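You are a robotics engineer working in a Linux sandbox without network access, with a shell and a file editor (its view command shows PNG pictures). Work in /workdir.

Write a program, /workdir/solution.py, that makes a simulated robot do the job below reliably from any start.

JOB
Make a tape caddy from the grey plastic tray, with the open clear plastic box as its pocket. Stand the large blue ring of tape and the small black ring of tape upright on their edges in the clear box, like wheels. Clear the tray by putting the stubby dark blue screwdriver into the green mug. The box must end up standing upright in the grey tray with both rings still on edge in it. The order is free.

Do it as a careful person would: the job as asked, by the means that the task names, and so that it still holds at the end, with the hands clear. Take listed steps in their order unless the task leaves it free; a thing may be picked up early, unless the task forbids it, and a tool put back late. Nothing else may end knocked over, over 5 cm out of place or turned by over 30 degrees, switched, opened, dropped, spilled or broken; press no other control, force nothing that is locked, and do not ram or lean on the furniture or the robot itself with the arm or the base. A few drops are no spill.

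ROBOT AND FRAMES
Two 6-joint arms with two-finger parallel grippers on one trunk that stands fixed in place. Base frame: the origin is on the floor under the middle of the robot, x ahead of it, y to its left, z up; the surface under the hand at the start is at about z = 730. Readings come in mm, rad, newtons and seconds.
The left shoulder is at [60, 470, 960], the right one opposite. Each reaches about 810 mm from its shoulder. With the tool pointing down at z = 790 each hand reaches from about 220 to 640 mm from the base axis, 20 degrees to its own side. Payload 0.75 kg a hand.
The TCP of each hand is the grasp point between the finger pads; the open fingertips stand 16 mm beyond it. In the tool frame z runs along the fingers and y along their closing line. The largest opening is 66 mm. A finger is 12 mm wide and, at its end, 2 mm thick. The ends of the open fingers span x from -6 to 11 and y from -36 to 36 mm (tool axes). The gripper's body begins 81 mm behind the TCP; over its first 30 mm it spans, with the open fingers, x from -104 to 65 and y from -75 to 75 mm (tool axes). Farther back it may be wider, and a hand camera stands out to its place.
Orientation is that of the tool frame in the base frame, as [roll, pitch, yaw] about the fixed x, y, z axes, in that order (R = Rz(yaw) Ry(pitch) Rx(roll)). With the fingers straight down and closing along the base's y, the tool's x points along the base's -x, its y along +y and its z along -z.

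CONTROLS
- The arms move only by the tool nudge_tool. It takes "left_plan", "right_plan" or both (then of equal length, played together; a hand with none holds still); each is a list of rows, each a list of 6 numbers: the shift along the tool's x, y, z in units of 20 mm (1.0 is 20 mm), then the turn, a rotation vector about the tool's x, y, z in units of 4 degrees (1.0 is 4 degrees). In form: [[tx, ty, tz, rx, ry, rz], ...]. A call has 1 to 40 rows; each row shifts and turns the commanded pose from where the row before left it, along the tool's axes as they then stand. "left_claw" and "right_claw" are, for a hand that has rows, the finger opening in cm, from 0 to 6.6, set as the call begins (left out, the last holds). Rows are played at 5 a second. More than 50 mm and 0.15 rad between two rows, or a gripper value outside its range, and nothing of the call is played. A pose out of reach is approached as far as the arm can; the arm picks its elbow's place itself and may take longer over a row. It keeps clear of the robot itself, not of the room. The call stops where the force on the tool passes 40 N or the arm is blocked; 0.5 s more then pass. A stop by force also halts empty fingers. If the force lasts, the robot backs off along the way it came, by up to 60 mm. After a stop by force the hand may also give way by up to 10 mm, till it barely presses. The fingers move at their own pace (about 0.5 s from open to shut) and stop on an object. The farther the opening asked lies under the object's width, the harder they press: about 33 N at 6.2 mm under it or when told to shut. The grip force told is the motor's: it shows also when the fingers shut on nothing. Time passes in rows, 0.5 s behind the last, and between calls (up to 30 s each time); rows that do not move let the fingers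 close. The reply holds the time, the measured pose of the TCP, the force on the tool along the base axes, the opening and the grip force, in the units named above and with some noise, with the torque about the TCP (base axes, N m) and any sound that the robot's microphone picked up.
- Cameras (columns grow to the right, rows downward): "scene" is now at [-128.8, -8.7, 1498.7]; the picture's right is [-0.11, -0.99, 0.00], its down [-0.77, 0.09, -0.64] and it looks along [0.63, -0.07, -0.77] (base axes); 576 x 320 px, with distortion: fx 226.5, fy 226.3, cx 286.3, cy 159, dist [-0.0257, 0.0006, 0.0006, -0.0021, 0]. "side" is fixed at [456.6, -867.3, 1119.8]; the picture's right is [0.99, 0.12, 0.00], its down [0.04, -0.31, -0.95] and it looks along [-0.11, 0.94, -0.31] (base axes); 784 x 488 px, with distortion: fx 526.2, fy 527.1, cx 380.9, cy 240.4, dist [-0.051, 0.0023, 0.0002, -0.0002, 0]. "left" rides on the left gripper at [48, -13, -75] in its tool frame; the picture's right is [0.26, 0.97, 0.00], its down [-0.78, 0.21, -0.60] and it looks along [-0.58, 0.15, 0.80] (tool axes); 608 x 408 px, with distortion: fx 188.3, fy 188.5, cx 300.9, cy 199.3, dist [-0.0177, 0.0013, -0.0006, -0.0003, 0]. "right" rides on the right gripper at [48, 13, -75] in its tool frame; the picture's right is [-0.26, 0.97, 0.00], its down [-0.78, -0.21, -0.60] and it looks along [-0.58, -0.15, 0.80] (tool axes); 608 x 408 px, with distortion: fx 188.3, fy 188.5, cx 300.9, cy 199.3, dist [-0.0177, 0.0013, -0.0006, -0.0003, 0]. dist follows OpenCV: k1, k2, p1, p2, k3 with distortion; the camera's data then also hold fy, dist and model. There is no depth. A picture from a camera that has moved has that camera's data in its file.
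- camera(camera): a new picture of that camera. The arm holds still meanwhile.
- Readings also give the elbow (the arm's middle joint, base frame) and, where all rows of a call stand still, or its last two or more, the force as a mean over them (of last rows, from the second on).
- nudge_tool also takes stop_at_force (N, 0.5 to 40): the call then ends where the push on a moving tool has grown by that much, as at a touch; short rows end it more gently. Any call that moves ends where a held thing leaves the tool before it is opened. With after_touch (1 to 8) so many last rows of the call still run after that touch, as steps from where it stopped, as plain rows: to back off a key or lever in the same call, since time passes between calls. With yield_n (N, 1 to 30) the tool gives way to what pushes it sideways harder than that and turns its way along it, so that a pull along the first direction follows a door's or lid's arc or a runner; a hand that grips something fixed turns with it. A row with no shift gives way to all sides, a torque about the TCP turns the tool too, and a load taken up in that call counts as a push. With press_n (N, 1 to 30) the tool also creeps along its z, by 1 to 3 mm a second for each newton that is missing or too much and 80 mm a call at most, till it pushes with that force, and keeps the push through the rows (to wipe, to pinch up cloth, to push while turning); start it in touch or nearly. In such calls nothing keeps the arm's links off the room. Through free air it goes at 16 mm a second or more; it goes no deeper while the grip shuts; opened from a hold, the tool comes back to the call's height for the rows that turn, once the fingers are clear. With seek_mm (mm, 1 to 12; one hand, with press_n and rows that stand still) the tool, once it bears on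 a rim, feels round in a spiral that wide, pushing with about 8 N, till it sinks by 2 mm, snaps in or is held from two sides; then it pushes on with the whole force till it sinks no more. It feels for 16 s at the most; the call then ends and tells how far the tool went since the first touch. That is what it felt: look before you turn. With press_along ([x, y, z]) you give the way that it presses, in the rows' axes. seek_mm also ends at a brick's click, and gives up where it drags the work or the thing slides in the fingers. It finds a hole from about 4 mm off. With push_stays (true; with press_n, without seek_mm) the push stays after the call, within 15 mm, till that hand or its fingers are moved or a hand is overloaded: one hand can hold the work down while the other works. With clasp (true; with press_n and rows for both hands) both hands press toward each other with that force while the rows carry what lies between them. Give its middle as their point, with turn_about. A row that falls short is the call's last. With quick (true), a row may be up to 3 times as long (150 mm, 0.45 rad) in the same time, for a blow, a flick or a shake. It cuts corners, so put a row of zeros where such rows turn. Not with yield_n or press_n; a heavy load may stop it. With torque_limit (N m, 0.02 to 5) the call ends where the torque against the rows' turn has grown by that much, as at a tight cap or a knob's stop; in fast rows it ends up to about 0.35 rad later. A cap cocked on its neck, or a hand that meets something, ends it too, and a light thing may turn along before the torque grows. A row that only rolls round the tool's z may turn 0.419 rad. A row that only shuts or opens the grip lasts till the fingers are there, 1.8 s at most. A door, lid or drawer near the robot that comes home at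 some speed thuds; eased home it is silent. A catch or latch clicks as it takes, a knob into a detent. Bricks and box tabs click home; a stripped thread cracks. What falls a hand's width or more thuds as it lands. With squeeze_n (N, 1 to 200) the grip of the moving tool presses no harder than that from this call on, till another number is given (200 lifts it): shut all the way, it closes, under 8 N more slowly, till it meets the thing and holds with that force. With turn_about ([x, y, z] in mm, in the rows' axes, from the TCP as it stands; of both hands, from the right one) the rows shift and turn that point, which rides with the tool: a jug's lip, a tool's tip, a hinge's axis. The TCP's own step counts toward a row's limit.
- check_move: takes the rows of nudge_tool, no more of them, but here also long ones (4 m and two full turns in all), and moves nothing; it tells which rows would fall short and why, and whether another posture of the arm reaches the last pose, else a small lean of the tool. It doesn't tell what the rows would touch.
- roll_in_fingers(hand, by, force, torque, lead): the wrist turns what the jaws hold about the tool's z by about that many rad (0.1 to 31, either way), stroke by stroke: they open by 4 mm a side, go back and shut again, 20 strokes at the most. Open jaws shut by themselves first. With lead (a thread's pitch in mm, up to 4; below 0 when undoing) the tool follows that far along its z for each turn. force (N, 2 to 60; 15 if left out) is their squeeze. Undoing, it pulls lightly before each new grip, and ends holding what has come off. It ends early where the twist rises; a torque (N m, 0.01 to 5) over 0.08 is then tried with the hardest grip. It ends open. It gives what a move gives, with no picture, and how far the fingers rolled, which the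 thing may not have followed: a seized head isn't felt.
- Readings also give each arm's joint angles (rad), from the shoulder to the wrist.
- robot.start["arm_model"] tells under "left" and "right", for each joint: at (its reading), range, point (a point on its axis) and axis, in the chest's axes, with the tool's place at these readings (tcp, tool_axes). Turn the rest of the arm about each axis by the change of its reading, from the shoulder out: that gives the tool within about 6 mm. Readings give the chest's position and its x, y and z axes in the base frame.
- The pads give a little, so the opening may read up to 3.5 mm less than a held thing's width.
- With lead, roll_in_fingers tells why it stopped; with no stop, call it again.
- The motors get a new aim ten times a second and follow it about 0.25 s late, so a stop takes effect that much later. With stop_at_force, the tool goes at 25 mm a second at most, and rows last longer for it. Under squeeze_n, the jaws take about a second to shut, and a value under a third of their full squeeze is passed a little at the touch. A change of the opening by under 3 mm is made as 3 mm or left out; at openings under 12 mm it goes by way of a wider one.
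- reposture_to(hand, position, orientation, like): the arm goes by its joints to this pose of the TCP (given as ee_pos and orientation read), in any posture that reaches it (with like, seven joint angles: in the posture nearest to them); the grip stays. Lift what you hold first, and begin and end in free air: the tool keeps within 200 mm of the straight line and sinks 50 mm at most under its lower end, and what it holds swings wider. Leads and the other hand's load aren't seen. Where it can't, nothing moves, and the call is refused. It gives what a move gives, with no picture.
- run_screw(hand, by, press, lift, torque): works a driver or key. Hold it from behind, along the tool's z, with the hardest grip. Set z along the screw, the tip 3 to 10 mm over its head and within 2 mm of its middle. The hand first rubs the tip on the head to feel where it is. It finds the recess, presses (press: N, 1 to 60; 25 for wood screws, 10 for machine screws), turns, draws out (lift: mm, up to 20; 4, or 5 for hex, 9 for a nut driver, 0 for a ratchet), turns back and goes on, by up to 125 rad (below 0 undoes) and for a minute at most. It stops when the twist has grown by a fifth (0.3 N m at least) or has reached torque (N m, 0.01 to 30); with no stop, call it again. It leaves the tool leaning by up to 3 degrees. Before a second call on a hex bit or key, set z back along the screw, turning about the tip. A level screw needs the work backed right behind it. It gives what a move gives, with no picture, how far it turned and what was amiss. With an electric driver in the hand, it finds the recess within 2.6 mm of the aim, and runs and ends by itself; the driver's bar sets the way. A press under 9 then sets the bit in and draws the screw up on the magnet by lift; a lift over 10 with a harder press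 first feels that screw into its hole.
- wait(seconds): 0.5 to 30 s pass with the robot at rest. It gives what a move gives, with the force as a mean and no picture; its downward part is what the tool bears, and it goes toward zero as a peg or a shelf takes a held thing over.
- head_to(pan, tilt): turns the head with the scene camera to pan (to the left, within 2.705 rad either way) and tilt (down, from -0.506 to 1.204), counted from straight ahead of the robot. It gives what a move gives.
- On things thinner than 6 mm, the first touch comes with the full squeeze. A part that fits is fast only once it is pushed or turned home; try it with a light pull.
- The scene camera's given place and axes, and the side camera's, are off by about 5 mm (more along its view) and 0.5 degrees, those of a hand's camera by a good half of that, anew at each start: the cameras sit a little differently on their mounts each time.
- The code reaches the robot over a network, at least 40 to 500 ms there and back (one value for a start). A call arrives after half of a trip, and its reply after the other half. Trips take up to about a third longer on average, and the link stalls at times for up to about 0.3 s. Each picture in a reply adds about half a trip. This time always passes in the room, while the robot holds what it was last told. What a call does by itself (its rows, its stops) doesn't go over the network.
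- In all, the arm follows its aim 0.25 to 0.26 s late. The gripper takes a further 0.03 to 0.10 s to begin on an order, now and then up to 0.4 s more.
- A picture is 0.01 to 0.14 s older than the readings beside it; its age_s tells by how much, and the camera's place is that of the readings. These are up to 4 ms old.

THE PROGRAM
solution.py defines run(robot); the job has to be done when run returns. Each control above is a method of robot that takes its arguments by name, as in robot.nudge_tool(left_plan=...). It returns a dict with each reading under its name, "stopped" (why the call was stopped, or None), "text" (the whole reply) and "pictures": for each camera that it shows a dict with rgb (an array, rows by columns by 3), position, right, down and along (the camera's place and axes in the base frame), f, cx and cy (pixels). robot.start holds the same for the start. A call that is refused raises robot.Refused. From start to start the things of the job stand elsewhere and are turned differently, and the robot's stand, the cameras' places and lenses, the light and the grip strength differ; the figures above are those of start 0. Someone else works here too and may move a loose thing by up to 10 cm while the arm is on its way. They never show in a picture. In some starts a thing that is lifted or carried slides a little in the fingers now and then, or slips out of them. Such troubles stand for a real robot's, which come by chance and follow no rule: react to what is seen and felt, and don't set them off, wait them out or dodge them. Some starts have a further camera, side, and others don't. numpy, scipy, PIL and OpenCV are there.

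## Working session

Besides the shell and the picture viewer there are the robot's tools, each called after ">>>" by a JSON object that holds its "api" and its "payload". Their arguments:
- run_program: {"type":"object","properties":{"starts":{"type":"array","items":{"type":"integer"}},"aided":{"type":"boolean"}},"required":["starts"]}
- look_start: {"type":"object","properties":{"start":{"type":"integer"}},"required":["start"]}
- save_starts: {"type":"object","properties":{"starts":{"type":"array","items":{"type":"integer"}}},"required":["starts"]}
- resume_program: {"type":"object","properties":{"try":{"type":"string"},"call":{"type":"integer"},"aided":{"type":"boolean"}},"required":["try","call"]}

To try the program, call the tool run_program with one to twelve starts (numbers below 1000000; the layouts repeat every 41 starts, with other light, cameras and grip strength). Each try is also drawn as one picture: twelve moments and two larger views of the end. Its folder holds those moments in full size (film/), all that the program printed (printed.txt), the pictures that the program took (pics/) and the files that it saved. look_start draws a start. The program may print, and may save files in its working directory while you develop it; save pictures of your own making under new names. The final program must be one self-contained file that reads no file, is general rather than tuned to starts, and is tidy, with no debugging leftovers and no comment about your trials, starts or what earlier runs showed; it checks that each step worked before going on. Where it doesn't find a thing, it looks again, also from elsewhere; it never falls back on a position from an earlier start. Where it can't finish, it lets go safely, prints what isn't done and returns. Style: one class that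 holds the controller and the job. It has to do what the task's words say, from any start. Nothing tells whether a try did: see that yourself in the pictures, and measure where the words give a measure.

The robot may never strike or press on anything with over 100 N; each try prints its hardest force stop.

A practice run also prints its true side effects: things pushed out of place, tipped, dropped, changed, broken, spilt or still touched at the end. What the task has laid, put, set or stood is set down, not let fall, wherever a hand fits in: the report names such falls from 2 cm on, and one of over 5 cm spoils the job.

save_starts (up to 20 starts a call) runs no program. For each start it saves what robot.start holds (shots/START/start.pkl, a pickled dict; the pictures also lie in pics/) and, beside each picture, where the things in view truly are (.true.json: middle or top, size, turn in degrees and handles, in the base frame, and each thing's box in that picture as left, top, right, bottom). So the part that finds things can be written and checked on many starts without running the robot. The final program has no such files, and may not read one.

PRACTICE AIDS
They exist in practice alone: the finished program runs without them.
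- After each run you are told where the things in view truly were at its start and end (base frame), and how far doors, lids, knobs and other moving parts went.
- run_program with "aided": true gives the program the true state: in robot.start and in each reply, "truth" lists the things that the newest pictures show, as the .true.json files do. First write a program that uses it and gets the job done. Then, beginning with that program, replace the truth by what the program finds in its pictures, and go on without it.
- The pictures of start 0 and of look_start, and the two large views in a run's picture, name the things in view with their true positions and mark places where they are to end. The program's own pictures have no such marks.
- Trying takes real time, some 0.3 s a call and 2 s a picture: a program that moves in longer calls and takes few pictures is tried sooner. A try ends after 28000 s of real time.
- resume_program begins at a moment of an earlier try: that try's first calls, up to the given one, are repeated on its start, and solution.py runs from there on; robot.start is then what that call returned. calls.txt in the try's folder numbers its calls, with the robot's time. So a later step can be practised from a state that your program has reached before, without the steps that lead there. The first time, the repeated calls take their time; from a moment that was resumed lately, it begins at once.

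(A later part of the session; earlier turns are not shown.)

```bash
cd /workdir/dev; sed -n 420,760p core.py
```

```text
        """How far along each normal the likeliest edge lies, and how strong it is."""
        slope, steps = self.slopes_across(view, line, reach), np.arange(-reach, reach + 0.1, 0.5)
        before, peak, after = slope[:, :-2], slope[:, 1:-1], slope[:, 2:]
        strength = np.maximum(peak, 0) * (peak >= before) * (peak > after) * (before * after != 0)
        strength *= peak < STRONGEST[line.channel, None]
        best = np.arange(len(slope)), np.argmax(strength / (strength + 1.5) * (1 - 0.5 * (steps / reach) ** 2), 1)
        bend = np.minimum(before[best] - 2 * peak[best] + after[best], -1e-6)
        offset = steps[best[1]] + np.clip((before[best] - after[best]) / bend / 4, -0.5, 0.5)
        return offset, strength[best]

    def fit(self, view, edges, rough, start, doubt, reaches=(7, 5, 3, 3)):
        """Lays a shape on the picture's edges, moving it no more than its doubt makes likely."""
        pose, prior = start, inv(doubt)
        for reach in reaches:
            line = self.trace(view, edges, pose[None])
            if line.shown.sum() < 12:
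                return NO_MATCH
            depth = (line.points - view.pose[:3, 3]) @ view.pose[:3, 2]
            planes = line.planes @ pose[:3, :3] * (view.lens[0, 0] / np.maximum(depth, 20))[:, None]
            leeway = np.hypot(1, rough * norm(planes, axis=1))
            offset, strength = self.find_edges(view, line, reach + round(np.median(leeway[line.shown]) - 1))
            slopes = np.c_[np.cross(apply(inv(pose), line.points), planes), planes]
            shaded = (line.points[:, 2] < TABLE + 6) & (line.channel < FAINT)
            worth = line.shown * np.where(shaded, 0.1, 1)
            trust = worth * np.clip(strength - 0.25, 0, 1) * min(1, 60 / worth.sum())
            strayed, step = untwist(inv(start) @ pose), np.zeros(6)
            for turn in range(6):
                scale = np.maximum(0.8 * leeway, reach * 0.6 ** turn)
                weight = trust / leeway ** 2 / (1 + ((offset - slopes @ step) / scale) ** 2) ** 2
                information, pull = slopes.T * weight @ slopes / 0.6, slopes.T @ (weight * offset) / 0.6
                step = np.linalg.solve(information + prior, pull - prior @ strayed)
            pose = pose @ twist(step)
        agree = (np.abs(offset - slopes @ step) < leeway * np.where(shaded, 2.2, 1.1)) * np.clip(2 * strength - 0.5, 0, 1)
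        line.place += (slopes @ step)[:, None] * line.normals
        contrast = self.slopes_across(view, line, 0)[:, 1]
        signed = np.clip(contrast / SCALE, -1, 1) * (contrast < STRONGEST[line.channel])
        quality, seen = (MIX * signed + (1 - MIX) * agree) @ worth / worth.sum(), line.shown.mean()
        strayed = untwist(inv(start) @ pose)
        return Record(pose=pose, quality=quality, seen=seen, information=information,
                      score=quality * seen ** 0.3 - strayed @ prior @ strayed / 200,
                      pull=np.linalg.solve(information + prior / 100, pull - information @ step))

    def vote(self, view, edges, poses, step):
        """How well the picture's edges back each pose, give or take a step."""
        distance = np.median(norm(poses[:, :3, 3] - view.pose[:3, 3], axis=1))
        slack = int(np.clip(round(0.7 * step * view.lens[0, 0] / distance), 1, 6))
        maps = np.zeros((5, 16) + view.hidden.shape, np.uint8)
        for channel in np.unique(edges[:, 14]).astype(int):
            smooth = cv2.GaussianBlur(view.channels[..., channel], (0, 0), 0.3 * slack)
            across, down = (cv2.Sobel(smooth, cv2.CV_32F, *order) / -8 for order in ((1, 0), (0, 1)))
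            size = np.hypot(across, down) + 1e-6
            peak = cv2.dilate(size, np.ones((3, 3), np.uint8))
            crest = (size >= 0.8 * peak) & (peak < STRONGEST[channel])
            strength = (np.clip(1.3 * size - 0.3, 0, 1) * 255 * crest).astype(np.uint8)
            for k, angle in enumerate(np.arange(16) * np.pi / 8):
                facing = across * np.cos(angle) + down * np.sin(angle) > 0.93 * size
                maps[channel, k] = cv2.dilate(strength * facing, np.ones((2 * slack + 1,) * 2, np.uint8))
        scores = []
        for part in np.array_split(poses, 1 + len(poses) * len(edges) // 600000):
            line = self.trace(view, edges, part)
            outward, cell = (line.normals * line.sign[:, None])[line.shown], (line.place[line.shown] + 0.5).astype(int)
            sector = np.round(np.arctan2(outward[:, 1], outward[:, 0]) * 8 / np.pi).astype(int) % 16
            backing = maps[line.channel[line.shown], sector, cell[:, 1], cell[:, 0]] / 255 - 0.35
            scores.append(np.bincount(line.which[line.shown], backing, len(part))
                          / np.maximum(np.bincount(line.which, minlength=len(part)), 1))
        return np.concatenate(scores)

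    # ---------------------------------------------------------------- finding things

    @staticmethod
    def freedom(pose, shift, turn):
        """The doubt about a resting thing: it may shift and turn on its support, but not leave it."""
        axes = np.kron(np.eye(2), pose[:3, :3])
        return axes.T @ variances(np.array([0.4, 0.4, turn]), np.array([shift, shift, 0.5])) @ axes

    def within(self, holder, points, margin=0):
        """Whether points lie over the inside of the tray, the box or the mug."""
        if holder.pose is None:
            return np.zeros(np.shape(points)[:-1], bool)
        local = np.abs((points - holder.pose[:3, 3]) @ holder.pose[:3, :2])
        if holder is self.mug:
            return norm(local, axis=-1) < 35 + margin
        return np.all(local < np.array([97, 72] if holder is self.tray else [75, 39]) + margin, -1)

    def support(self, thing, points):
        """The height of what a thing rests on at these places."""
        holders = [holder for holder in (self.tray, self.box) if holder is not thing and thing is not self.tray]
        return TABLE + sum(4.0 * self.within(holder, points) for holder in holders)

    def settled(self, thing, pose):
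        """The resting pose nearest to this one."""
        rest = max((rest for rest, _ in thing.rests), key=lambda r: -abs(abs(r[2, 2]) - abs(pose[2, 2])))
        axis = pose[:3, 2]
        level = np.array([0, 0, np.sign(axis[2])]) if abs(rest[2, 2]) > 0.5 else axis * [1, 1, 0] / norm(axis[:2])
        turn = Rotation.from_rotvec(np.cross(axis, level) * np.arccos(min(1, axis @ level))
                                    / max(norm(np.cross(axis, level)), 1e-9)).as_matrix()
        return rigid(turn @ pose[:3, :3], np.r_[pose[:2, 3], self.support(thing, pose[:3, 3]) + rest[2, 3]])

    def fit_resting(self, view, thing, pose):
        lever = adjoint(inv(pose) @ view.pose)
        doubt = lever @ (view.doubt + variances(0.2, 1)) @ lever.T + self.freedom(pose, 8, 8)
        match = self.fit(view, thing.edges, thing.rough, pose, doubt)
        if match.quality:
            match.rest = self.settled(thing, match.pose)
        return match

    def search(self, view, thing, centre, span):
        """The best match for a thing resting anyhow within a span about a centre."""
        step = 6 if max(span) < 150 else 8
        spots = frames(x=centre[0] + np.arange(-span[0], span[0] + 1, step),
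                       y=centre[1] + np.arange(-span[1], span[1] + 1, step))
        spots[:, 2, 3] = self.support(thing, spots[:, :3, 3])
        middles = spots[:, :3, 3] + [0, 0, 25]
        place, shown = self.pixels(view, middles)
        plain = (view.channels[..., thing.tint[0]] < thing.tint[1]) | (view.hidden > 0)
        away = cv2.distanceTransform(plain.astype(np.uint8), cv2.DIST_L2, 3)[tuple(place[shown].astype(int).T[::-1])]
        spots = spots[shown][away * norm(middles[shown] - view.pose[:3, 3], axis=1) / view.lens[0, 0] < 55]
        matches = [NO_MATCH]
        for rest, period in thing.rests if len(spots) else []:
            poses = (spots[:, None] @ frame(yaw=np.arange(-period / 2, period / 2 + 1e-6, 10)) @ rest)
            poses = poses.reshape(-1, 4, 4)
            scores = self.vote(view, thing.edges[::2], poses, step)
            for _ in range(4):
                best = poses[np.argmax(scores)]
                if scores.max() < 0.05:
                    break
                matches.append(self.fit_resting(view, thing, best))
                scores[norm((poses - best)[:, :3] * [40, 40, 40, 1], axis=(1, 2)) < 18] = 0
        return max(matches, key=lambda match: match.score)

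    def hide_others(self, view, thing):
        """Marks the parts of a picture where other things may cover this one."""
        mask = np.zeros_like(view.hidden)
        for other in (self.blue, self.black, self.mug, self.driver):
            if other is thing or other.pose is None or thing.pose is None or thing.carried:
                continue
            points = apply(other.pose, other.edges[:, :3])
            nearer = norm(points.mean(0) - view.pose[:3, 3]) < norm(thing.pose[:3, 3] - view.pose[:3, 3])
            points = points[(points - view.pose[:3, 3]) @ view.pose[:3, 2] > 20]
            if len(points) and (nearer or thing is self.box or thing is self.tray):
                cv2.fillConvexPoly(mask, cv2.convexHull(self.pixels(view, points)[0].astype(np.int32)), 1)
        view.hidden = view.covered | cv2.dilate(mask, np.ones((5, 5), np.uint8))

    def observe(self, view, wanted=()):
        """Follows all things that the view shows, searches it for the wanted ones, and returns those seen."""
        seen = []
        for thing in self.things:
            if thing.carried:
                continue
            self.hide_others(view, thing)
            match = NO_MATCH if thing.pose is None else self.fit_resting(view, thing, thing.pose)
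            found = match.seen > 0.35 and match.quality > thing.sure + 0.1
            missed = (match.seen > 0.7 and match.quality < thing.sure - 0.15
                      and norm(thing.pose[:3, 3] - view.pose[:3, 3]) < 400)
            spans = [] if thing.pose is None else [(thing.pose[:2, 3], (span, span)) for span in (45, 130)]
            for centre, span in spans + [WORKSPACE] if thing.name in wanted else spans * bool(missed):
                if not found:
                    match = self.search(view, thing, centre, span)
                    found = match.seen > 0.65 and match.quality > thing.sure + 0.1
            if found:
                self.note(view, thing, match)
                self.calibrate()
                self.locate(view)
                seen.append(thing.name)
        view.hidden = view.covered
        return seen

    def look(self, hand=None, *wanted):
        """Takes a picture, learns all it can from it, and tells whether the wanted things were seen."""
        view = self.take(hand)
        if hand and hand.held:
            self.check_grip(view)
        elif hand and not hand.aligned:
            hand.aligned = self.calibrate_fingers(view)
        seen = self.observe(view, [thing.name for thing in wanted])
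        self.views.append(Record(**{**vars(view), "channels": None}))
        return all(thing.name in seen for thing in wanted)

    def check_grip(self, view):
        """Measures how the held thing sits in the fingers."""
        hand, thing = view.hand, view.hand.held
        tool = self.true_pose(hand, view.joints)
        lever = adjoint(hand.grip @ frame(*PAD))
        doubt = lever @ variances(np.array([4, 8, 4]), np.array([5, 1.5, 5])) @ lever.T
        best = NO_MATCH
        for slides in (frames(x=[0]), frames(x=[-7, 0, 7], z=[0, 8], pitch=[-40, -25, -12, 0, 12, 25, 40])):
            if best.quality < thing.sure + 0.1:
                starts = tool @ frame(*PAD) @ slides @ inv(hand.grip @ frame(*PAD))
                best = max([best] + [self.fit(view, thing.edges, thing.rough, start, doubt, (16, 10, 6, 4, 3)) for start in starts],
                           key=lambda match: match.score)
        if best.quality > thing.sure - 0.1:
            hand.grip = inv(best.pose) @ tool
        thing.pose = tool @ inv(hand.grip)

    def viewpoint(self, hand, point, distances=(150, 190)):
        """A clear pose that shows a point, as unlike the hand's earlier views as may be."""
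        poses = (frame(*point) @ frames(yaw=np.arange(0, 360, 20), pitch=[150, 165, 180, 195, 210])[:, None]
                 @ frame(z=-np.array(distances))).reshape(-1, 4, 4)
        joints = self.joints_for(hand, poses)
        cost = self.strain(hand, frame(z=-45) @ poses, 66) + self.strain(hand, poses, 66)
        cost += 0.15 * np.abs(joints - self.joints(hand)).max(1)
        for view in self.views[-8:]:
            if view.hand is hand:
                cost += np.exp(-norm((joints - view.joints) * [2, 1, 1, 2, 2, 0.7], axis=1))
        return poses[np.argmin(cost)] if np.isfinite(cost.min()) else None

    def visit(self, hand, point, *wanted):
        pose = self.viewpoint(hand, point)
        if pose is None:
            return False
        self.park(*[other for other in self.hands if other is not hand])
        self.travel(hand, pose, opening=66)
        return self.look(hand, *wanted)

    def seek(self, thing):
        """Looks for a thing: where it was, from the head, then all over the table."""
        last = thing.pose
        for attempt in range(2):
            if thing.pose is not None:
                hand = self.hand_for(thing.pose[:3, 3])
                if any(self.visit(hand, thing.pose[:3, 3], thing) for _ in range(2)):
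                    return
            if attempt == 0:
                thing.pose = thing.mark = None
                self.park(*self.hands)
                self.look(None, thing)
        spots = frames(x=[350, 560], y=[-450, -250, -50, 150, 300], z=TABLE)[:, :3, 3]
        for spot in sorted(spots, key=lambda spot: spot[1] if last is None else norm(spot - last[:3, 3])):
            if self.visit(self.hand_for(spot), spot, thing):
                return
        thing.pose = thing.mark = None
        raise Failed(f"the {thing.name} is not to be seen")

    def hand_for(self, point):
        return self.left if point[1] > 40 else self.right

    def survey(self):
        """Finds the things, maps the table and learns both arms' errors from a round of views."""
        self.park(*self.hands)
        self.reading = self.robot.head_to(pan=-0.1, tilt=0.9)
        self.look(None, *self.things)
        self.map_table()
        rounds = [(self.right, [self.box, self.tray, self.black, self.blue, self.tray, self.box, self.blue]),
                  (self.left, [self.mug, self.blue, self.mug, self.blue])]
        for hand, things in rounds[::-1]:
            for thing in things:
                if thing.pose is None:
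                    self.seek(thing)
                self.visit(hand, thing.pose[:3, 3], thing)
                self.map_table()

    # ---------------------------------------------------------------- free space

    @staticmethod
    def cells(points):
        index = np.clip((points[..., :2] - MAP_CORNER) / CELL + 0.5, 0, np.array(MAP_SHAPE) - 1).astype(int)
        return index[..., 0], index[..., 1]

    @staticmethod
    def widen(heights, margin):
        size = 2 * round(margin / CELL) + 1
        return cv2.dilate(heights, cv2.getStructuringElement(cv2.MORPH_ELLIPSE, (size, size)))

    def map_table(self):
        """Finds how high other objects may stand at each place: up to where bare table shows behind."""
        self.clutter[:] = 300
        for thing in self.things:
            if thing.pose is not None:
                mask = np.zeros(MAP_SHAPE, np.uint8)
                corners = np.stack(self.cells(apply(thing.pose, thing.edges[:, :3]))[::-1], 1)
                self.clutter[self.widen(cv2.fillConvexPoly(mask, cv2.convexHull(corners), 1), 12) > 0] = 0
        for view in self.views:
            self.locate(view)
            bare = cv2.erode(view.bare.astype(np.uint8), np.ones((2 + bool(view.hand),) * 2, np.uint8)) > 0
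            for height in (0, 10, 20, 30, 45, 60, 80, 100, 125, 150, 180, 220):
                index = np.argwhere(self.clutter > height * 1.15)
                points = np.c_[index * CELL + MAP_CORNER, np.full(len(index), TABLE + height)]
                place, free = self.pixels(view, points)
                free[free] = bare[tuple((place[free] + 0.5).astype(int).T[::-1])]
                self.clutter[tuple(index[free].T)] = height * 1.15

    def heights(self, limit=300, without=None):
        """The map of all that stands on the table, with unknown objects cut off at a limit."""
        heights = np.minimum(self.clutter, limit) + np.float32(TABLE)
        heights[:165 // CELL + 1] = 835
        for thing in self.things:
            if thing.pose is not None and thing is not without and not thing.carried:
                points = apply(thing.pose, thing.body)
                np.maximum.at(heights, self.cells(points), points[:, 2])
        return cv2.morphologyEx(heights, cv2.MORPH_CLOSE, np.ones((2, 2), np.uint8))

    def clearance(self, heights, points):
        """The least distance of each set of points from the map, up to the widest margin."""
        cells = self.cells(points)
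        least = np.minimum((points[..., 2] - heights[cells]).min(-1), MARGINS[-1])
        for inner, outer in zip(MARGINS, MARGINS[1:]):
            least = np.minimum(least, np.maximum((points[..., 2] - self.widen(heights, outer)[cells]).min(-1), inner))
        return least

    def strain(self, hand, poses, opening, without=None):
        """How awkward tool poses are for reach and room; infinite where they are impossible."""
        joints = self.joints_for(hand, poses)
        room = np.minimum(joints - JOINT_LOW, JOINT_HIGH - joints)
        cost = np.sum(np.maximum(0, 1 - room / 0.3) ** 2, -1) + 0.05 * joints[..., 3] ** 2
        cost[room.min(-1) < 0] = np.inf
        able = np.isfinite(cost)
        body, fingers = apply(poses[able], hand.body), apply(poses[able], finger_points(opening)) + [0, 0, 6]
        for limit, worst in ((30, np.inf), (300, 3)):
            heights = self.heights(limit, without)
            for points, least, good in ((body, 4, 25), (fingers, 0, 10)):
                gap = self.clearance(heights, points)
                cost[able] += np.where(gap < least, worst, 1.5 * np.maximum(0, 1 - gap / good) ** 2)
        return cost

    def open_spots(self, thing, radius):
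        """Places on the table with room around them, and how cramped each is."""
        room = cv2.distanceTransform((self.heights(without=thing) < TABLE + 3).astype(np.uint8), cv2.DIST_L2, 5) * CELL
        spots = frames(x=np.arange(260, 660, 20), y=np.arange(-560, 320, 20), z=TABLE)
        spare = room[self.cells(spots[:, :3, 3])] - radius
        keep = (spare > 0) & ~self.within(self.tray, spots[:, :3, 3])
        return spots[keep], 2 * np.maximum(0, 1 - spare[keep] / 45) ** 2

    # ---------------------------------------------------------------- moving

    @staticmethod
    def lag(hand, joints, way):
        """How far each joint trails its command through weight and friction, moving this way."""
        pitch = joints[1] + joints[2]
        elbow = 3.41 * np.sin(pitch) + 0.63 * (np.sin(pitch) * np.cos(joints[4])
                                               + np.cos(pitch) * np.sin(joints[4]) * np.cos(joints[3]))
        load = np.array([0, elbow + 5.9 * np.sin(joints[1]), elbow, 0, 0, 0])
        friction = np.array([0.13, 0, 0, 0.15, 0.25, 0.25]) + np.abs(load) * [0, 0.16, 0.13, 0, 0, 0]
        return (way * friction - load * [0, 0.1, 0.03, 0, 0, 0]) * DEGREE + np.where(way > 0, *hand.bias)

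    def play(self, hand, poses, opening=None):
        """Commands the tool through these poses."""
        steps = untwist(inv(np.array([hand.command, *poses[:-1]])) @ np.array(poses))
        rows = np.c_[steps[:, 3:] / 20, steps[:, :3] / (4 * DEGREE)].tolist()
        for first in range(0, len(rows), 40):
            order = {hand.name + "_plan": rows[first:first + 40]}
            if opening is not None:
```

```bash
cd /workdir/dev; sed -n 760,1090p core.py
```

```text
            if opening is not None:
                order[hand.name + "_claw"] = float(np.clip(opening / 10, 0, 6.6))
            try:
                self.reading = self.robot.nudge_tool(**order)
            except self.robot.Refused as refusal:
                raise Failed(f"a move of the {hand.name} arm was refused: {refusal}")
            hand.command = poses[:first + 40][-1]
            if self.reading["stopped"]:
                hand.command = self.read_pose(hand)
                if hand.held and "left the tool" in self.reading["stopped"] and self.width(hand) < 4:
                    raise Failed(f"the {self.unload(hand).name} slipped out of the fingers")
                raise Failed(f"the {hand.name} arm stopped: {self.reading['stopped']}")

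    def follow(self, hand, path, opening=None, learn=True):
        """Takes the joints along a path, commanding ahead of their lag so that they keep to it."""
        previous = self.joints(hand)
        lead, way = self.inverse(hand, hand.command) - previous, np.zeros(6)
        commands = [previous + lead]
        for joints in path:
            change = np.clip((joints - previous) / (0.06 * DEGREE), -1, 1)
            way += (np.sign(change) - way) * np.abs(change)
            lead += (self.lag(hand, joints, np.sign(change)) - lead) * np.abs(change)
            step = untwist(inv(self.forward(hand, commands[-1])) @ self.forward(hand, joints + lead))
            pieces = int(max(norm(step[:3]) / 0.14, norm(step[3:]) / 47)) + 1
            commands += list(np.linspace(commands[-1], joints + lead, pieces + 1)[1:])
            previous = joints
        self.play(hand, self.forward(hand, np.array(commands[1:] + commands[-1:])), opening)
        if learn:
            miss = np.clip(path[-1] - self.joints(hand), -0.6 * DEGREE, 0.6 * DEGREE)
            hand.bias = np.clip(hand.bias + 0.7 * miss * [way > 0.8, way < -0.8], -1.2 * DEGREE, 1.2 * DEGREE)

    @staticmethod
    def eased(motion, speed):
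        """Fractions of a motion, one for each row, that start and end gently."""
        count = int(1.5 * max(norm(motion[3:]) / speed, norm(motion[:3]) / (speed * 0.004))) + 1
        return (1 - np.cos(np.pi * np.arange(1, count + 1) / count))[:, None] / 2

    def line(self, hand, start, goal, speed):
        motion = untwist(inv(start) @ goal)
        return self.joints_for(hand, start @ twist(self.eased(motion, speed) * motion))

    def glide(self, hand, *goals, speed=12, opening=None, within=None, learn=True):
        """Moves the tool in straight lines, then corrects it until it is within so many mm."""
        for attempt in range(4):
            ends = [self.tool(hand), *(goals[-1:] if attempt else goals)]
            path = np.vstack([self.line(hand, a, b, speed) for a, b in zip(ends, ends[1:])])
            if np.abs(np.diff(np.vstack([self.joints(hand), path]), axis=0)).max() > 0.6:
                raise Failed(f"the {hand.name} arm cannot go straight there")
            self.follow(hand, path, opening, learn)
            miss = untwist(inv(goals[-1]) @ self.tool(hand))
            if within is None or norm(miss * [40, 40, 40, 0.7, 1, 0.7]) < within:
                break
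        return norm(miss[3:])

    def travel(self, hand, goal, opening=None):
        """Goes to a pose by the lowest way that keeps the hand and its load clear of everything."""
        points = np.vstack([hand.body, finger_points(max(self.width(hand), opening or 0))]
                           + ([apply(inv(hand.grip), hand.held.body[::3])] if hand.held else []))
        heights, start = self.heights(190), self.tool(hand)
        lifts = np.array([(a, b) for a in (0, 25, 55, 90, 140, 200) for b in (0, 25, 55, 90, 140, 200)])
        ends = np.stack([frame(z=lifts[:, 0]) @ start, frame(z=lifts[:, 1]) @ goal], 1)
        joints = self.joints_for(hand, ends)
        sweeps = self.true_pose(hand, np.linspace(joints[:, 0], joints[:, 1], 30, axis=1))
        gaps = self.clearance(heights, apply(sweeps, points)).min(1)
        awkward = np.maximum(0, np.maximum(JOINT_LOW - joints, joints - JOINT_HIGH)).max(2)
        jump = np.abs(joints - [self.joints(hand), self.joints_for(hand, goal)]).max(2) > 1
        best = np.argmin(lifts.sum(1) + 25 * np.maximum(0, 18 - gaps) + 8000 * (awkward + jump).sum(1))
        speed = 24 if hand.held else 36
        (first, last), (a, b) = ends[best], joints[best]
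        steps = untwist(inv(sweeps[best, :-1]) @ sweeps[best, 1:])
        length = np.r_[0, 0, norm(steps[:, :3], axis=1).sum(), 0, 0, norm(steps[:, 3:], axis=1).sum()]
        path = [self.line(hand, start, first, speed)] * int(lifts[best, 0] > 0)
        path += [a + self.eased(length, speed) * (b - a)]
        path += [self.line(hand, last, goal, speed)] * int(lifts[best, 1] > 0)
        self.follow(hand, np.vstack(path), opening)

    def park(self, *hands):
        for hand in hands:
            home = frame(280, hand.shoulder[1] - 30, 1080, pitch=180)
            if norm(self.tool(hand)[:3, 3] - home[:3, 3]) > 80:
                self.travel(hand, home, opening=66)

    def set_fingers(self, hand, opening):
        self.play(hand, [hand.command] * 4, opening)

    # ---------------------------------------------------------------- picking and placing

    def attitude(self, thing):
        """The way of resting that a thing is in, and the turn after which that repeats."""
        return min(thing.rests, key=lambda rest: abs(abs(rest[0][2, 2]) - abs(thing.pose[2, 2])))

    def variants(self, thing):
        """All poses of a resting thing that differ only by its symmetry."""
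        rest, period = self.attitude(thing)
        ahead = thing.pose[:3, 0 if abs(rest[2, 2]) > 0.5 else 2]
        headings = np.arange(0, 360, period or 10) + (period > 0) * np.arctan2(ahead[1], ahead[0]) / DEGREE
        return frame(*thing.pose[:2, 3], self.support(thing, thing.pose[:3, 3]), headings) @ rest

    def pick_cost(self, hand, thing, recipe, poses):
        tools = poses[:, None] @ recipe.grips
        stops = [tools, tools @ frame(z=-80), frame(z=30) @ tools] + ([tools @ recipe.entry] if recipe.slides else [])
        return sum(self.strain(hand, stop, recipe.opening, thing) * share
                   for stop, share in zip(stops, (1, 0.3, 0.1, 0.5))) + recipe.grip_cost

    def place_cost(self, hand, thing, recipe, grips):
        tools = recipe.places[:, None] @ grips
        return (self.strain(hand, tools, recipe.release, recipe.holder or thing) + recipe.place_cost[:, None]
                + 0.3 * self.strain(hand, frame(z=recipe.lift) @ tools, recipe.release, thing))

    def choose(self, thing, recipe):
        """The hand, grip and ends of a transfer that leave the most room."""
        poses, plans = self.variants(thing), []
        for hand in recipe.hands:
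            picks = self.pick_cost(hand, thing, recipe, poses)
            picks += 0.1 * np.abs(self.joints_for(hand, poses[:, None] @ recipe.grips) - self.joints(hand)).max(-1)
            total = picks.min(0) + self.place_cost(hand, thing, recipe, recipe.grips).min(0)
            k = np.argmin(total)
            plans.append(Record(hand=hand, grip=recipe.grips[k], cost=total[k] + 0.5 * len(plans),
                                tool=poses[np.argmin(picks[:, k])] @ recipe.grips[k]))
        plan = min(plans, key=lambda plan: plan.cost)
        if not np.isfinite(plan.cost):
            raise Failed(f"there is no way to move the {thing.name}")
        return plan

    def pick(self, thing, recipe):
        """Comes up to a thing, looking at it again from afar and from close by, and grips it."""
        plan = self.choose(thing, recipe)
        hand, tool = plan.hand, plan.tool
        self.park(*[other for other in self.hands if other is not hand])
        self.travel(hand, tool @ frame(z=-95), opening=66)
        for gap in (40, 0):
            before, thing.mark = thing.pose, None
            if not self.look(hand, thing) and gap:
                self.seek(thing)
                raise Failed(f"the {thing.name} was not where it had been")
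            tools = self.variants(thing) @ plan.grip
            shifts = norm(untwist(inv(tool) @ tools) * [100, 100, 100, 1, 1, 1], axis=1)
            if shifts.min() > 25 or abs(abs(before[2, 2]) - abs(thing.pose[2, 2])) > 0.5:
                self.glide(hand, frame(z=gap or 50) @ self.tool(hand), speed=25)
                raise Failed(f"the {thing.name} has moved")
            tool = tools[np.argmin(shifts)]
            if gap:
                self.glide(hand, tool @ recipe.entry @ frame(z=-gap), within=2, speed=18)
        self.glide(hand, tool @ recipe.entry @ frame(z=-22), opening=recipe.opening, within=1.5)
        miss = self.glide(hand, *([tool @ recipe.entry] if recipe.slides else []), tool, speed=8, learn=False)
        if miss > 7:
            self.glide(hand, self.tool(hand) @ frame(z=-60))
            raise Failed(f"something is in the way of the {thing.name}")
        self.set_fingers(hand, 0)
        if not recipe.widths[0] <= self.width(hand) <= recipe.widths[1]:
            self.set_fingers(hand, recipe.opening)
            self.glide(hand, self.tool(hand) @ frame(z=-70))
            raise Failed(f"the grip missed the {thing.name}")
        hand.held, thing.carried, thing.mark = thing, True, None
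        hand.grip = plan.grip @ frame(*(untwist(inv(tool) @ self.tool(hand))[3:] * [1, 0, 1]))
        self.glide(hand, frame(z=recipe.rise) @ self.tool(hand))
        self.look(hand)
        return hand

    def place(self, hand, make_recipe):
        """Carries the held thing over its place, aims again from there, sets it down and lets go."""
        thing, tool = hand.held, None
        for attempt in range(5):
            recipe = make_recipe()
            tools = recipe.places @ hand.grip
            cost = self.place_cost(hand, thing, recipe, hand.grip[None])[:, 0]
            if tool is not None:
                cost += norm(untwist(inv(tool) @ tools) * [100, 100, 100, 1, 1, 1], axis=1) / 30
            if not np.isfinite(cost.min()):
                raise Failed(f"there is no way to set the {thing.name} down")
            tool, earlier = tools[np.argmin(cost)], tool
            if earlier is not None and norm(untwist(inv(tool) @ earlier) * [100, 100, 100, 1, 1, 1]) < 15:
                break
            self.travel(hand, frame(z=recipe.lift) @ tool)
            self.look(hand)
        for height in recipe.stops:
            if self.glide(hand, frame(z=height) @ tool, within=1.2, speed=10) > 6:
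                self.glide(hand, frame(z=recipe.lift) @ tool)
                raise Failed(f"something is in the way of the {thing.name}")
        self.glide(hand, frame(z=-2) @ tool, speed=4, learn=False)
        self.unload(hand)
        self.set_fingers(hand, recipe.release)
        self.glide(hand, recipe.retreat(self.tool(hand)), speed=10)

    def unload(self, hand):
        """Notes that the held thing now rests below the hand."""
        thing = hand.held
        thing.pose = self.settled(thing, self.tool(hand) @ inv(hand.grip))
        hand.held, thing.carried = None, False
        return thing

    def transfer(self, thing, make_recipe):
        hand = self.pick(thing, make_recipe())
        self.place(hand, make_recipe)
        return hand

    # ---------------------------------------------------------------- the job

    def recipe(self, rest, grips, **details):
        """How to move a thing: grips are given by the pads' pose over the spot that it rests on."""
        defaults = dict(hands=[self.right], grip_cost=0, opening=66, release=66, slides=False, entry=frame(),
                        rise=30, lift=30, stops=(7,), holder=None, retreat=lambda tool: frame(z=50) @ tool)
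        recipe = Record(grips=inv(rest) @ grips @ frame(*-PAD), **{**defaults, **details})
        if "places" in details and "place_cost" not in details:
            recipe.place_cost = np.zeros(len(recipe.places))
        return recipe

    def table_places(self, thing, radius, rest, hand, sequel):
        """Poses on the open table, rated by room, by the way there, and by the grip that is to follow."""
        spots, cramped = self.open_spots(thing, radius)
        cramped += norm(spots[:, :2, 3] - thing.pose[:2, 3], axis=1) / 600
        reach = [norm(spots[:, :2, 3] - each.shoulder[:2], axis=1) for each in (self.right, hand)]
        keep = np.argsort(cramped + np.maximum(0, np.max(reach, 0) - 600) / 40)[:50]
        places = (spots[keep, None] @ frame(yaw=np.arange(0, 360, 15)) @ rest).reshape(-1, 4, 4)
        cost = np.repeat(cramped[keep], 24) + 0.6 * self.pick_cost(hand, thing, sequel, places).min(1)
        return dict(places=places[np.isfinite(cost)], place_cost=cost[np.isfinite(cost)])

    def driver_to_table(self):
        rest = self.driver.rests[0][0]
        tilts = np.array([-38, -28, -15, 0, 15, 28, 36, 42])
        return self.recipe(rest, frames(x=[26], z=[15], yaw=[0, 180], pitch=180 - tilts), opening=58, release=58,
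                           widths=(24, 40), rise=45, retreat=lambda tool: tool @ frame(z=-80),
                           **self.table_places(self.driver, 55, rest, self.left, self.driver_to_mug()))

    def driver_to_mug(self):
        leans = frames(yaw=np.arange(0, 360, 15), pitch=180 - np.array([10, 18, 26]))
        return self.recipe(self.driver.rests[0][0], frames(x=[-22], z=[16], yaw=[180], pitch=[205, 210, 215]),
                           hands=[self.left], opening=40, release=20, widths=(1, 10), holder=self.mug,
                           places=frame(*self.mug.pose[:2, 3], TABLE + 31) @ leans @ frame(z=-28),
                           lift=110, stops=(60, 10), retreat=lambda tool: frame(z=70) @ tool)

    def box_to_tray(self):
        tilts = np.array([-34, -26, -18, -8, 8, 18, 26, 34])
        walls = frames(x=[-25, 0, 25], y=[-37.5], z=[47])[:, None] @ frames(yaw=[0, 180], pitch=180 - tilts)
        spots = self.variants(self.tray)[:, None] @ frames(x=[-6, 0, 6], z=[4], yaw=[-5, 0, 5])
        places = spots.reshape(-1, 4, 4)
        askew = np.tile([0.2, 0, 0.2], 6) + norm(places[:, :2, 3] - self.right.shoulder[:2], axis=1) / 100
        return self.recipe(frame(), walls.reshape(-1, 4, 4), opening=36, release=24, widths=(-1, 12), places=places,
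                           grip_cost=np.repeat([0.3, 0, 0.3], 16), place_cost=askew - askew.min(), lift=50,
                           stops=(40, 8), retreat=lambda tool: frame(z=20) @ tool @ frame(z=-70))

    def ring_on_edge(self, ring):
        flat, upright = (rest for rest, _ in ring.rests)
        places = self.table_places(ring, ring.radius + 8, upright, self.right, self.ring_to_box(ring))
        if ring is self.black:
            return self.recipe(flat, frames(z=[13], yaw=[180], pitch=[210, 214]), widths=(56, 64), slides=True,
                               entry=frame(pitch=-212) @ frame(x=28) @ frame(pitch=212), hands=self.hands, **places)
        return self.recipe(flat, frames(y=[-47, 47], z=[14], yaw=[180], pitch=[206, 212]), opening=42, release=40,
                           widths=(13, 23), hands=self.hands, retreat=lambda tool: tool @ frame(z=-60), **places)

    def ring_to_box(self, ring):
        upright = ring.rests[1][0]
        sides = [-15.5, 15.5]
        if ring is self.blue:
            beside = (inv(self.box.pose) @ self.black.pose)[1, 3]
            sides = [(beside - np.sign(beside) * (self.black.width / 2 + 29)) / 2]
        places = self.variants(self.box)[0] @ frames(y=sides, z=[4], yaw=[-90, 90]) @ upright
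        tilts = np.array([-32, -24, -12, 0, 12, 24, 32])
        grips = frames(z=[2 * ring.radius - 8], yaw=[-90, 90], pitch=180 - tilts)
        return self.recipe(upright, grips, grip_cost=np.tile(np.abs(tilts + 24) / 60, 2), places=places,
                           release=ring.width + (9 if ring is self.black else 20), holder=self.box,
                           widths=(ring.width - 5, ring.width + 3), lift=80, stops=(68, 35, 6))

    def is_upright(self, ring):
        return abs(ring.pose[2, 2]) < 0.5

    def box_in_tray(self):
        return self.within(self.tray, apply(self.box.pose, self.box.body)[self.box.body[:, 2] < 10], 3).all()

    def pocketed(self, ring):
        return self.is_upright(ring) and self.within(self.box, ring.pose[:3, 3])

    def inspect(self, hand, thing):
        """Makes sure where a thing has come to rest."""
        if not self.look(hand, thing):
            self.seek(thing)

    def step(self):
        """Does the next thing that the job needs, and tells whether there was any."""
        for thing in self.things:
            if thing.pose is None and not (thing is self.driver and self.stowed):
                self.seek(thing)
        if not self.stowed:
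            if np.isfinite(self.pick_cost(self.left, self.driver, self.driver_to_mug(), self.variants(self.driver)).min()):
                self.transfer(self.driver, self.driver_to_mug)
                self.stowed, self.driver.pose = True, None
                self.visit(self.left, self.mug.pose[:3, 3] + [0, 0, 90])
            else:
                self.inspect(self.transfer(self.driver, self.driver_to_table), self.driver)
            return True
        if not self.box_in_tray():
            self.inspect(self.transfer(self.box, self.box_to_tray), self.box)
            return True
        for ring in (self.black, self.blue):
            if not self.pocketed(ring):
                way = self.ring_to_box if self.is_upright(ring) else self.ring_on_edge
                hand = self.transfer(ring, lambda: way(ring))
                self.glide(hand, self.tool(hand) @ frame(z=-40), speed=25, opening=66)
                self.inspect(hand, ring)
                return True
        return False

    def recover(self):
        """Frees the hands after a step that failed."""
        for hand in self.hands:
            if self.tool(hand)[2, 3] < TABLE + 130:
                self.glide(hand, frame(z=60) @ self.tool(hand))

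    def work(self):
        for _ in range(16):
            try:
                if not self.step():
                    break
            except Failed as failure:
                print(failure)
                if any(hand.held for hand in self.hands):
                    return
                self.recover()
        self.park(*self.hands)

    def run(self):
        self.survey()
        self.work()


def run(robot):
    Caddy(robot).run()
```

```bash
cd /workdir/dev; cat debug.py build.py ed.py lg.sh mo.py ck.py; ls /workdir/runs | tail -30
```

```text
import pickle, time, traceback, os, zlib
np.set_printoptions(linewidth=200, suppress=True, precision=1)
NAMES={'tray':'ball tray','blue ring':'masking tape','black ring':'insulating tape','mug':'mug','screwdriver':'stubby screwdriver','box':'spares box'}
class Tap:
    def __init__(s, robot): s.robot=robot; s.start=robot.start; s.Refused=robot.Refused; s.log=[('start',{},robot.start)]; s.truth={}; s.keep(robot.start)
    def keep(s,r):
        for t in r.get('truth') or []:
            for k,n in NAMES.items():
                if t['name']==n and ('top' in t)==(k=='tray'): s.truth[k]=t
    def __getattr__(s, name):
        def call(**k):
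            r=getattr(s.robot,name)(**k); s.keep(r); s.last=r
            s.log.append((name,k,{**r,'pictures':{c:{**p,'rgb':cv2.imencode('.png',p['rgb'])[1]} for c,p in r['pictures'].items()}})); return r
        return call
class Debug(Caddy):
    def __init__(s, robot):
        s.out=open('log.txt','w'); s.items=[]; s.txt=''; s.t0=time.process_time(); super().__init__(robot)
    def say(s,*a): print('%3d'%(len(s.robot.log)-1),*a,file=s.out,flush=True)
    def desc(s,T): return '%s az%.0f tilt%.0f xz%.1f'%(T[:3,3],np.degrees(np.arctan2(T[1,2],T[0,2])),np.degrees(np.arccos(np.clip(-T[2,2],-1,1))),T[2,0])
    def note(s,v,th,m):
        old=th.mark; super().note(v,th,m); s.txt+=' %s%s %.2f/%.1f'%(th.name[:3],'*' if th.mark is not old else '',m.quality,m.seen); s.items.append((th.edges,inv(v.pose)@m.pose,(255,0,255)))
    def search(s,v,th,c,span):
        m=super().search(v,th,c,span); s.txt+=' [%s?%d %.2f/%.1f]'%(th.name[:3],span[0],m.quality,m.seen); return m
    def fit_resting(s,v,th,p):
        m=super().fit_resting(v,th,p)
        if p is th.pose and m.seen>.3 and m.quality<=th.sure+.1: s.txt+=' (%s %.2f/%.1f)'%(th.name[:3],m.quality,m.seen); s.items.append((th.edges,inv(v.pose)@m.pose,(255,128,0)))
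        return m
    def fit(s,*a):
        m=super().fit(*a); s.fits.append(m); return m
    def take(s,hand=None):
        s.fits=[]; s.view=super().take(hand); return s.view
    def check_grip(s,v):
        old=v.hand.grip
        try: super().check_grip(v)
        finally:
            m=max(s.fits,key=lambda m:m.score); d=untwist(inv(old@frame(*PAD))@v.hand.grip@frame(*PAD))
            s.txt+=' HELD %.2f/%.1f n%d rot%s sh%s w%.1f'%(m.quality,m.seen,len(s.fits),-d[:3]/DEGREE,-d[3:],v.width)
            if m.quality: s.items.append((v.hand.held.edges,inv(v.pose)@m.pose,(0,255,0)))
    def look(s,hand=None,*w):
        s.txt=''; s.items=[]; s.view=None
        try: return super().look(hand,*w)
        finally:
            v=s.view; s.say('look',hand.name[0] if hand else 's',[t.name[:3] for t in w],s.txt)
            for th in list(w)[:1]+([hand.held] if hand and hand.held else []):
                t=s.robot.truth.get(th.name)
                if th.pose is not None and t: s.say('     est',th.pose[:3,3],'z-axis',np.degrees(np.arctan2(th.pose[1,2],th.pose[0,2])).round(1),np.degrees(np.arccos(np.clip(th.pose[2,2],-1,1))).round(1),'x-yaw',np.degrees(np.arctan2(th.pose[1,0],th.pose[0,0])).round(1),'| true',t.get('centre',t.get('top')),t.get('yaw'),t.get('tilt'),t.get('foot_top_z'))
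            if v is not None:
                p=list(s.robot.last['pictures'].values())[0]; im=cv2.undistort(p['rgb'],v.lens,np.array(p['dist']))
                for e,pose,col in s.items:
                    l=s.trace(v,e,(v.pose@pose)[None])
                    for u in l.place[l.shown]: cv2.circle(im,tuple(np.round(u*16).astype(int)),12,col,-1,cv2.LINE_AA,4)
                n=len(s.robot.log)-1; cv2.putText(im,str(n),(5,400),0,.7,(255,255,0),2); cv2.imwrite('o%03d.jpg'%n,im[...,::-1])
    def glide(s,hand,*g,**k):
        n=len(s.robot.log); r=super().glide(hand,*g,**k); T=s.tool(hand); d=untwist(inv(g[-1])@T)
        s.say('  glide',hand.name[0],s.desc(g[-1]),'err',T[:3,3]-g[-1][:3,3],d[:3]/DEGREE,'n%d'%(len(s.robot.log)-n),'F',np.array(s.reading[hand.name+'_force']),'w',s.width(hand)); return r
    def travel(s,hand,g,**k):
        n=len(s.robot.log); super().travel(hand,g,**k); T=s.tool(hand)
        s.say('  travel',hand.name[0],s.desc(g),'err',T[:3,3]-g[:3,3],'q',np.degrees(s.joints(hand)).round().astype(int),'rows',sum(len(c[1].get(hand.name+'_plan',[])) for c in s.robot.log[n:]),'w',s.width(hand))
    def set_fingers(s,hand,o,*a,**k):
        super().set_fingers(hand,o,*a,**k); s.say('  fingers',o,s.width(hand),s.tool(hand)[:3,3])
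    def choose(s,th,r):
        p=super().choose(th,r); s.say('PLAN',th.name,p.hand.name,'cost %.2f'%p.cost,s.desc(p.tool),'cpu %.0f'%(time.process_time()-s.t0)); return p
    def step(s):
        n=len(s.robot.log)-1
        open('ck%03d.pkl'%n,'wb').write(zlib.compress(pickle.dumps((n,{k:v for k,v in s.__dict__.items() if k not in ('robot','out','view','fits','items')})),1))
        if STEPS[0]<=0: return False
        STEPS[0]-=1; s.say('STEP')
        try: return super().step()
        except Failed as f: s.say('FAILED',f); raise
    def survey(s):
        super().survey(); cv2.imwrite('map.png',cv2.applyColorMap(np.clip((s.heights()-TABLE)*2,0,255).astype(np.uint8)[::-1,::-1].repeat(3,0).repeat(3,1),cv2.COLORMAP_TURBO))
def run(robot):
    tap=Tap(robot)
    if RESUME:
        n,state=pickle.loads(zlib.decompress(open(RESUME,'rb').read())); job=Debug.__new__(Debug); job.__dict__.update(state)
        tap.log+=[('old',{},{})]*n; job.robot=tap; job.out=open('log.txt','w'); job.t0=time.process_time(); job.fits=[]; job.items=[]
        for old,new in zip(job.things,job_things()): old.__dict__.update(vars(new))
    else: job=Debug(tap)
    try: job.work() if RESUME else job.run()
    except Exception: job.say(traceback.format_exc()); print(traceback.format_exc()[-400:])
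    for h in job.hands: e=job.errors[h.slots]; job.say(h.name,np.degrees(e[:6]),e[6:9],e[12:],'bias',(h.bias/DEGREE).round(2).tolist())
    job.say('cpu %.0f'%(time.process_time()-job.t0),'clock',job.reading.get('clock'))
    pickle.dump(tap.log,open('log.pkl','wb'))
# usage: build.py [steps] [checkpoint]
import sys,os,py_compile
a=sys.argv[1:]
s=open('/workdir/dev/core.py').read();s=s[:s.index('def run(robot):')]
open('/workdir/solution.py','w').write(s+'STEPS=[%s]; RESUME=%r\n'%(a[0] if a else 99, os.path.join('/workdir/runs',a[1]) if len(a)>1 else None)+open('/workdir/dev/debug.py').read())
py_compile.compile('/workdir/solution.py',doraise=True); print('built',a)
class Ed:
    def __init__(s,p='/workdir/dev/core.py'): s.p=p; s.s=open(p).read()
    def rep(s,a,b):
        assert s.s.count(a)==1,(s.s.count(a),a)
        s.s=s.s.replace(a,b)
    def between(s,a,b,new):
        i=s.s.index(a); j=s.s.index(b,i+1); assert s.s.count(a)==1,a
        s.s=s.s[:i]+new+s.s[j:]
    def save(s): open(s.p,'w').write(s.s)
#!/bin/sh
# usage: lg.sh run lo hi [pattern]
awk -v lo=$2 -v hi=$3 '$1+0>=lo && $1+0<=hi' /workdir/runs/$1/log.txt | grep -E "${4:-look|est|PLAN|FAIL|STEP}" | sed -e 's/  */ /g' -e 's/z-axis/z/' -e 's/x-yaw/x/' | cut -c1-170
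import sys,glob,cv2,numpy as np
sys.path.insert(0,'/workdir/dev')
from off import mosaic
d=glob.glob('/workdir/runs/'+sys.argv[1]+'*')[0];ims=[]
for a in sys.argv[2:]:
    if '-' in a:
        lo,hi=map(int,a.split('-'));fs=[f for f in sorted(glob.glob(d+'/o*.jpg')) if lo<=int(f[-7:-4])<=hi]
    else: fs=[d+'/map.png' if a=='map' else d+'/o%03d.jpg'%int(a)]
    for f in fs:
        im=cv2.imread(f)[...,::-1]
        ims.append(cv2.resize(im,(608,338)) if a=='map' else im)
mosaic(ims,3 if len(ims)>4 else 2,'/workdir/dev/m.png')
import sys,pickle,zlib
sys.path.insert(0,'/workdir/dev')
from core import *
np.set_printoptions(linewidth=200,suppress=True,precision=1)
def load(path):
    n,state=pickle.loads(zlib.decompress(open('/workdir/runs/'+path,'rb').read())); job=Caddy.__new__(Caddy); job.__dict__.update(state)
    for old,new in zip(job.things,job_things()): old.__dict__.update(vars(new))
    return job
def desc(T): return '%s az%.0f tilt%.0f xz%.1f'%(T[:3,3],np.degrees(np.arctan2(T[1,2],T[0,2])),np.degrees(np.arccos(np.clip(-T[2,2],-1,1))),T[2,0])
def mapimg(job,path='m.png'): cv2.imwrite(path,cv2.applyColorMap(np.clip((job.heights()-TABLE)*2,0,255).astype(np.uint8)[::-1,::-1].repeat(3,0).repeat(3,1),cv2.COLORMAP_TURBO))
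003_start0
004_start0
004_start1
004_start3
004_start8
005_start7
006_start0
007_start0
008_start0
009_start0
009_start1
010_start0
010_start1
011_start2
011_start3
011_start4
011_start5
011_start6
011_start7
011_start8
011_start9
```

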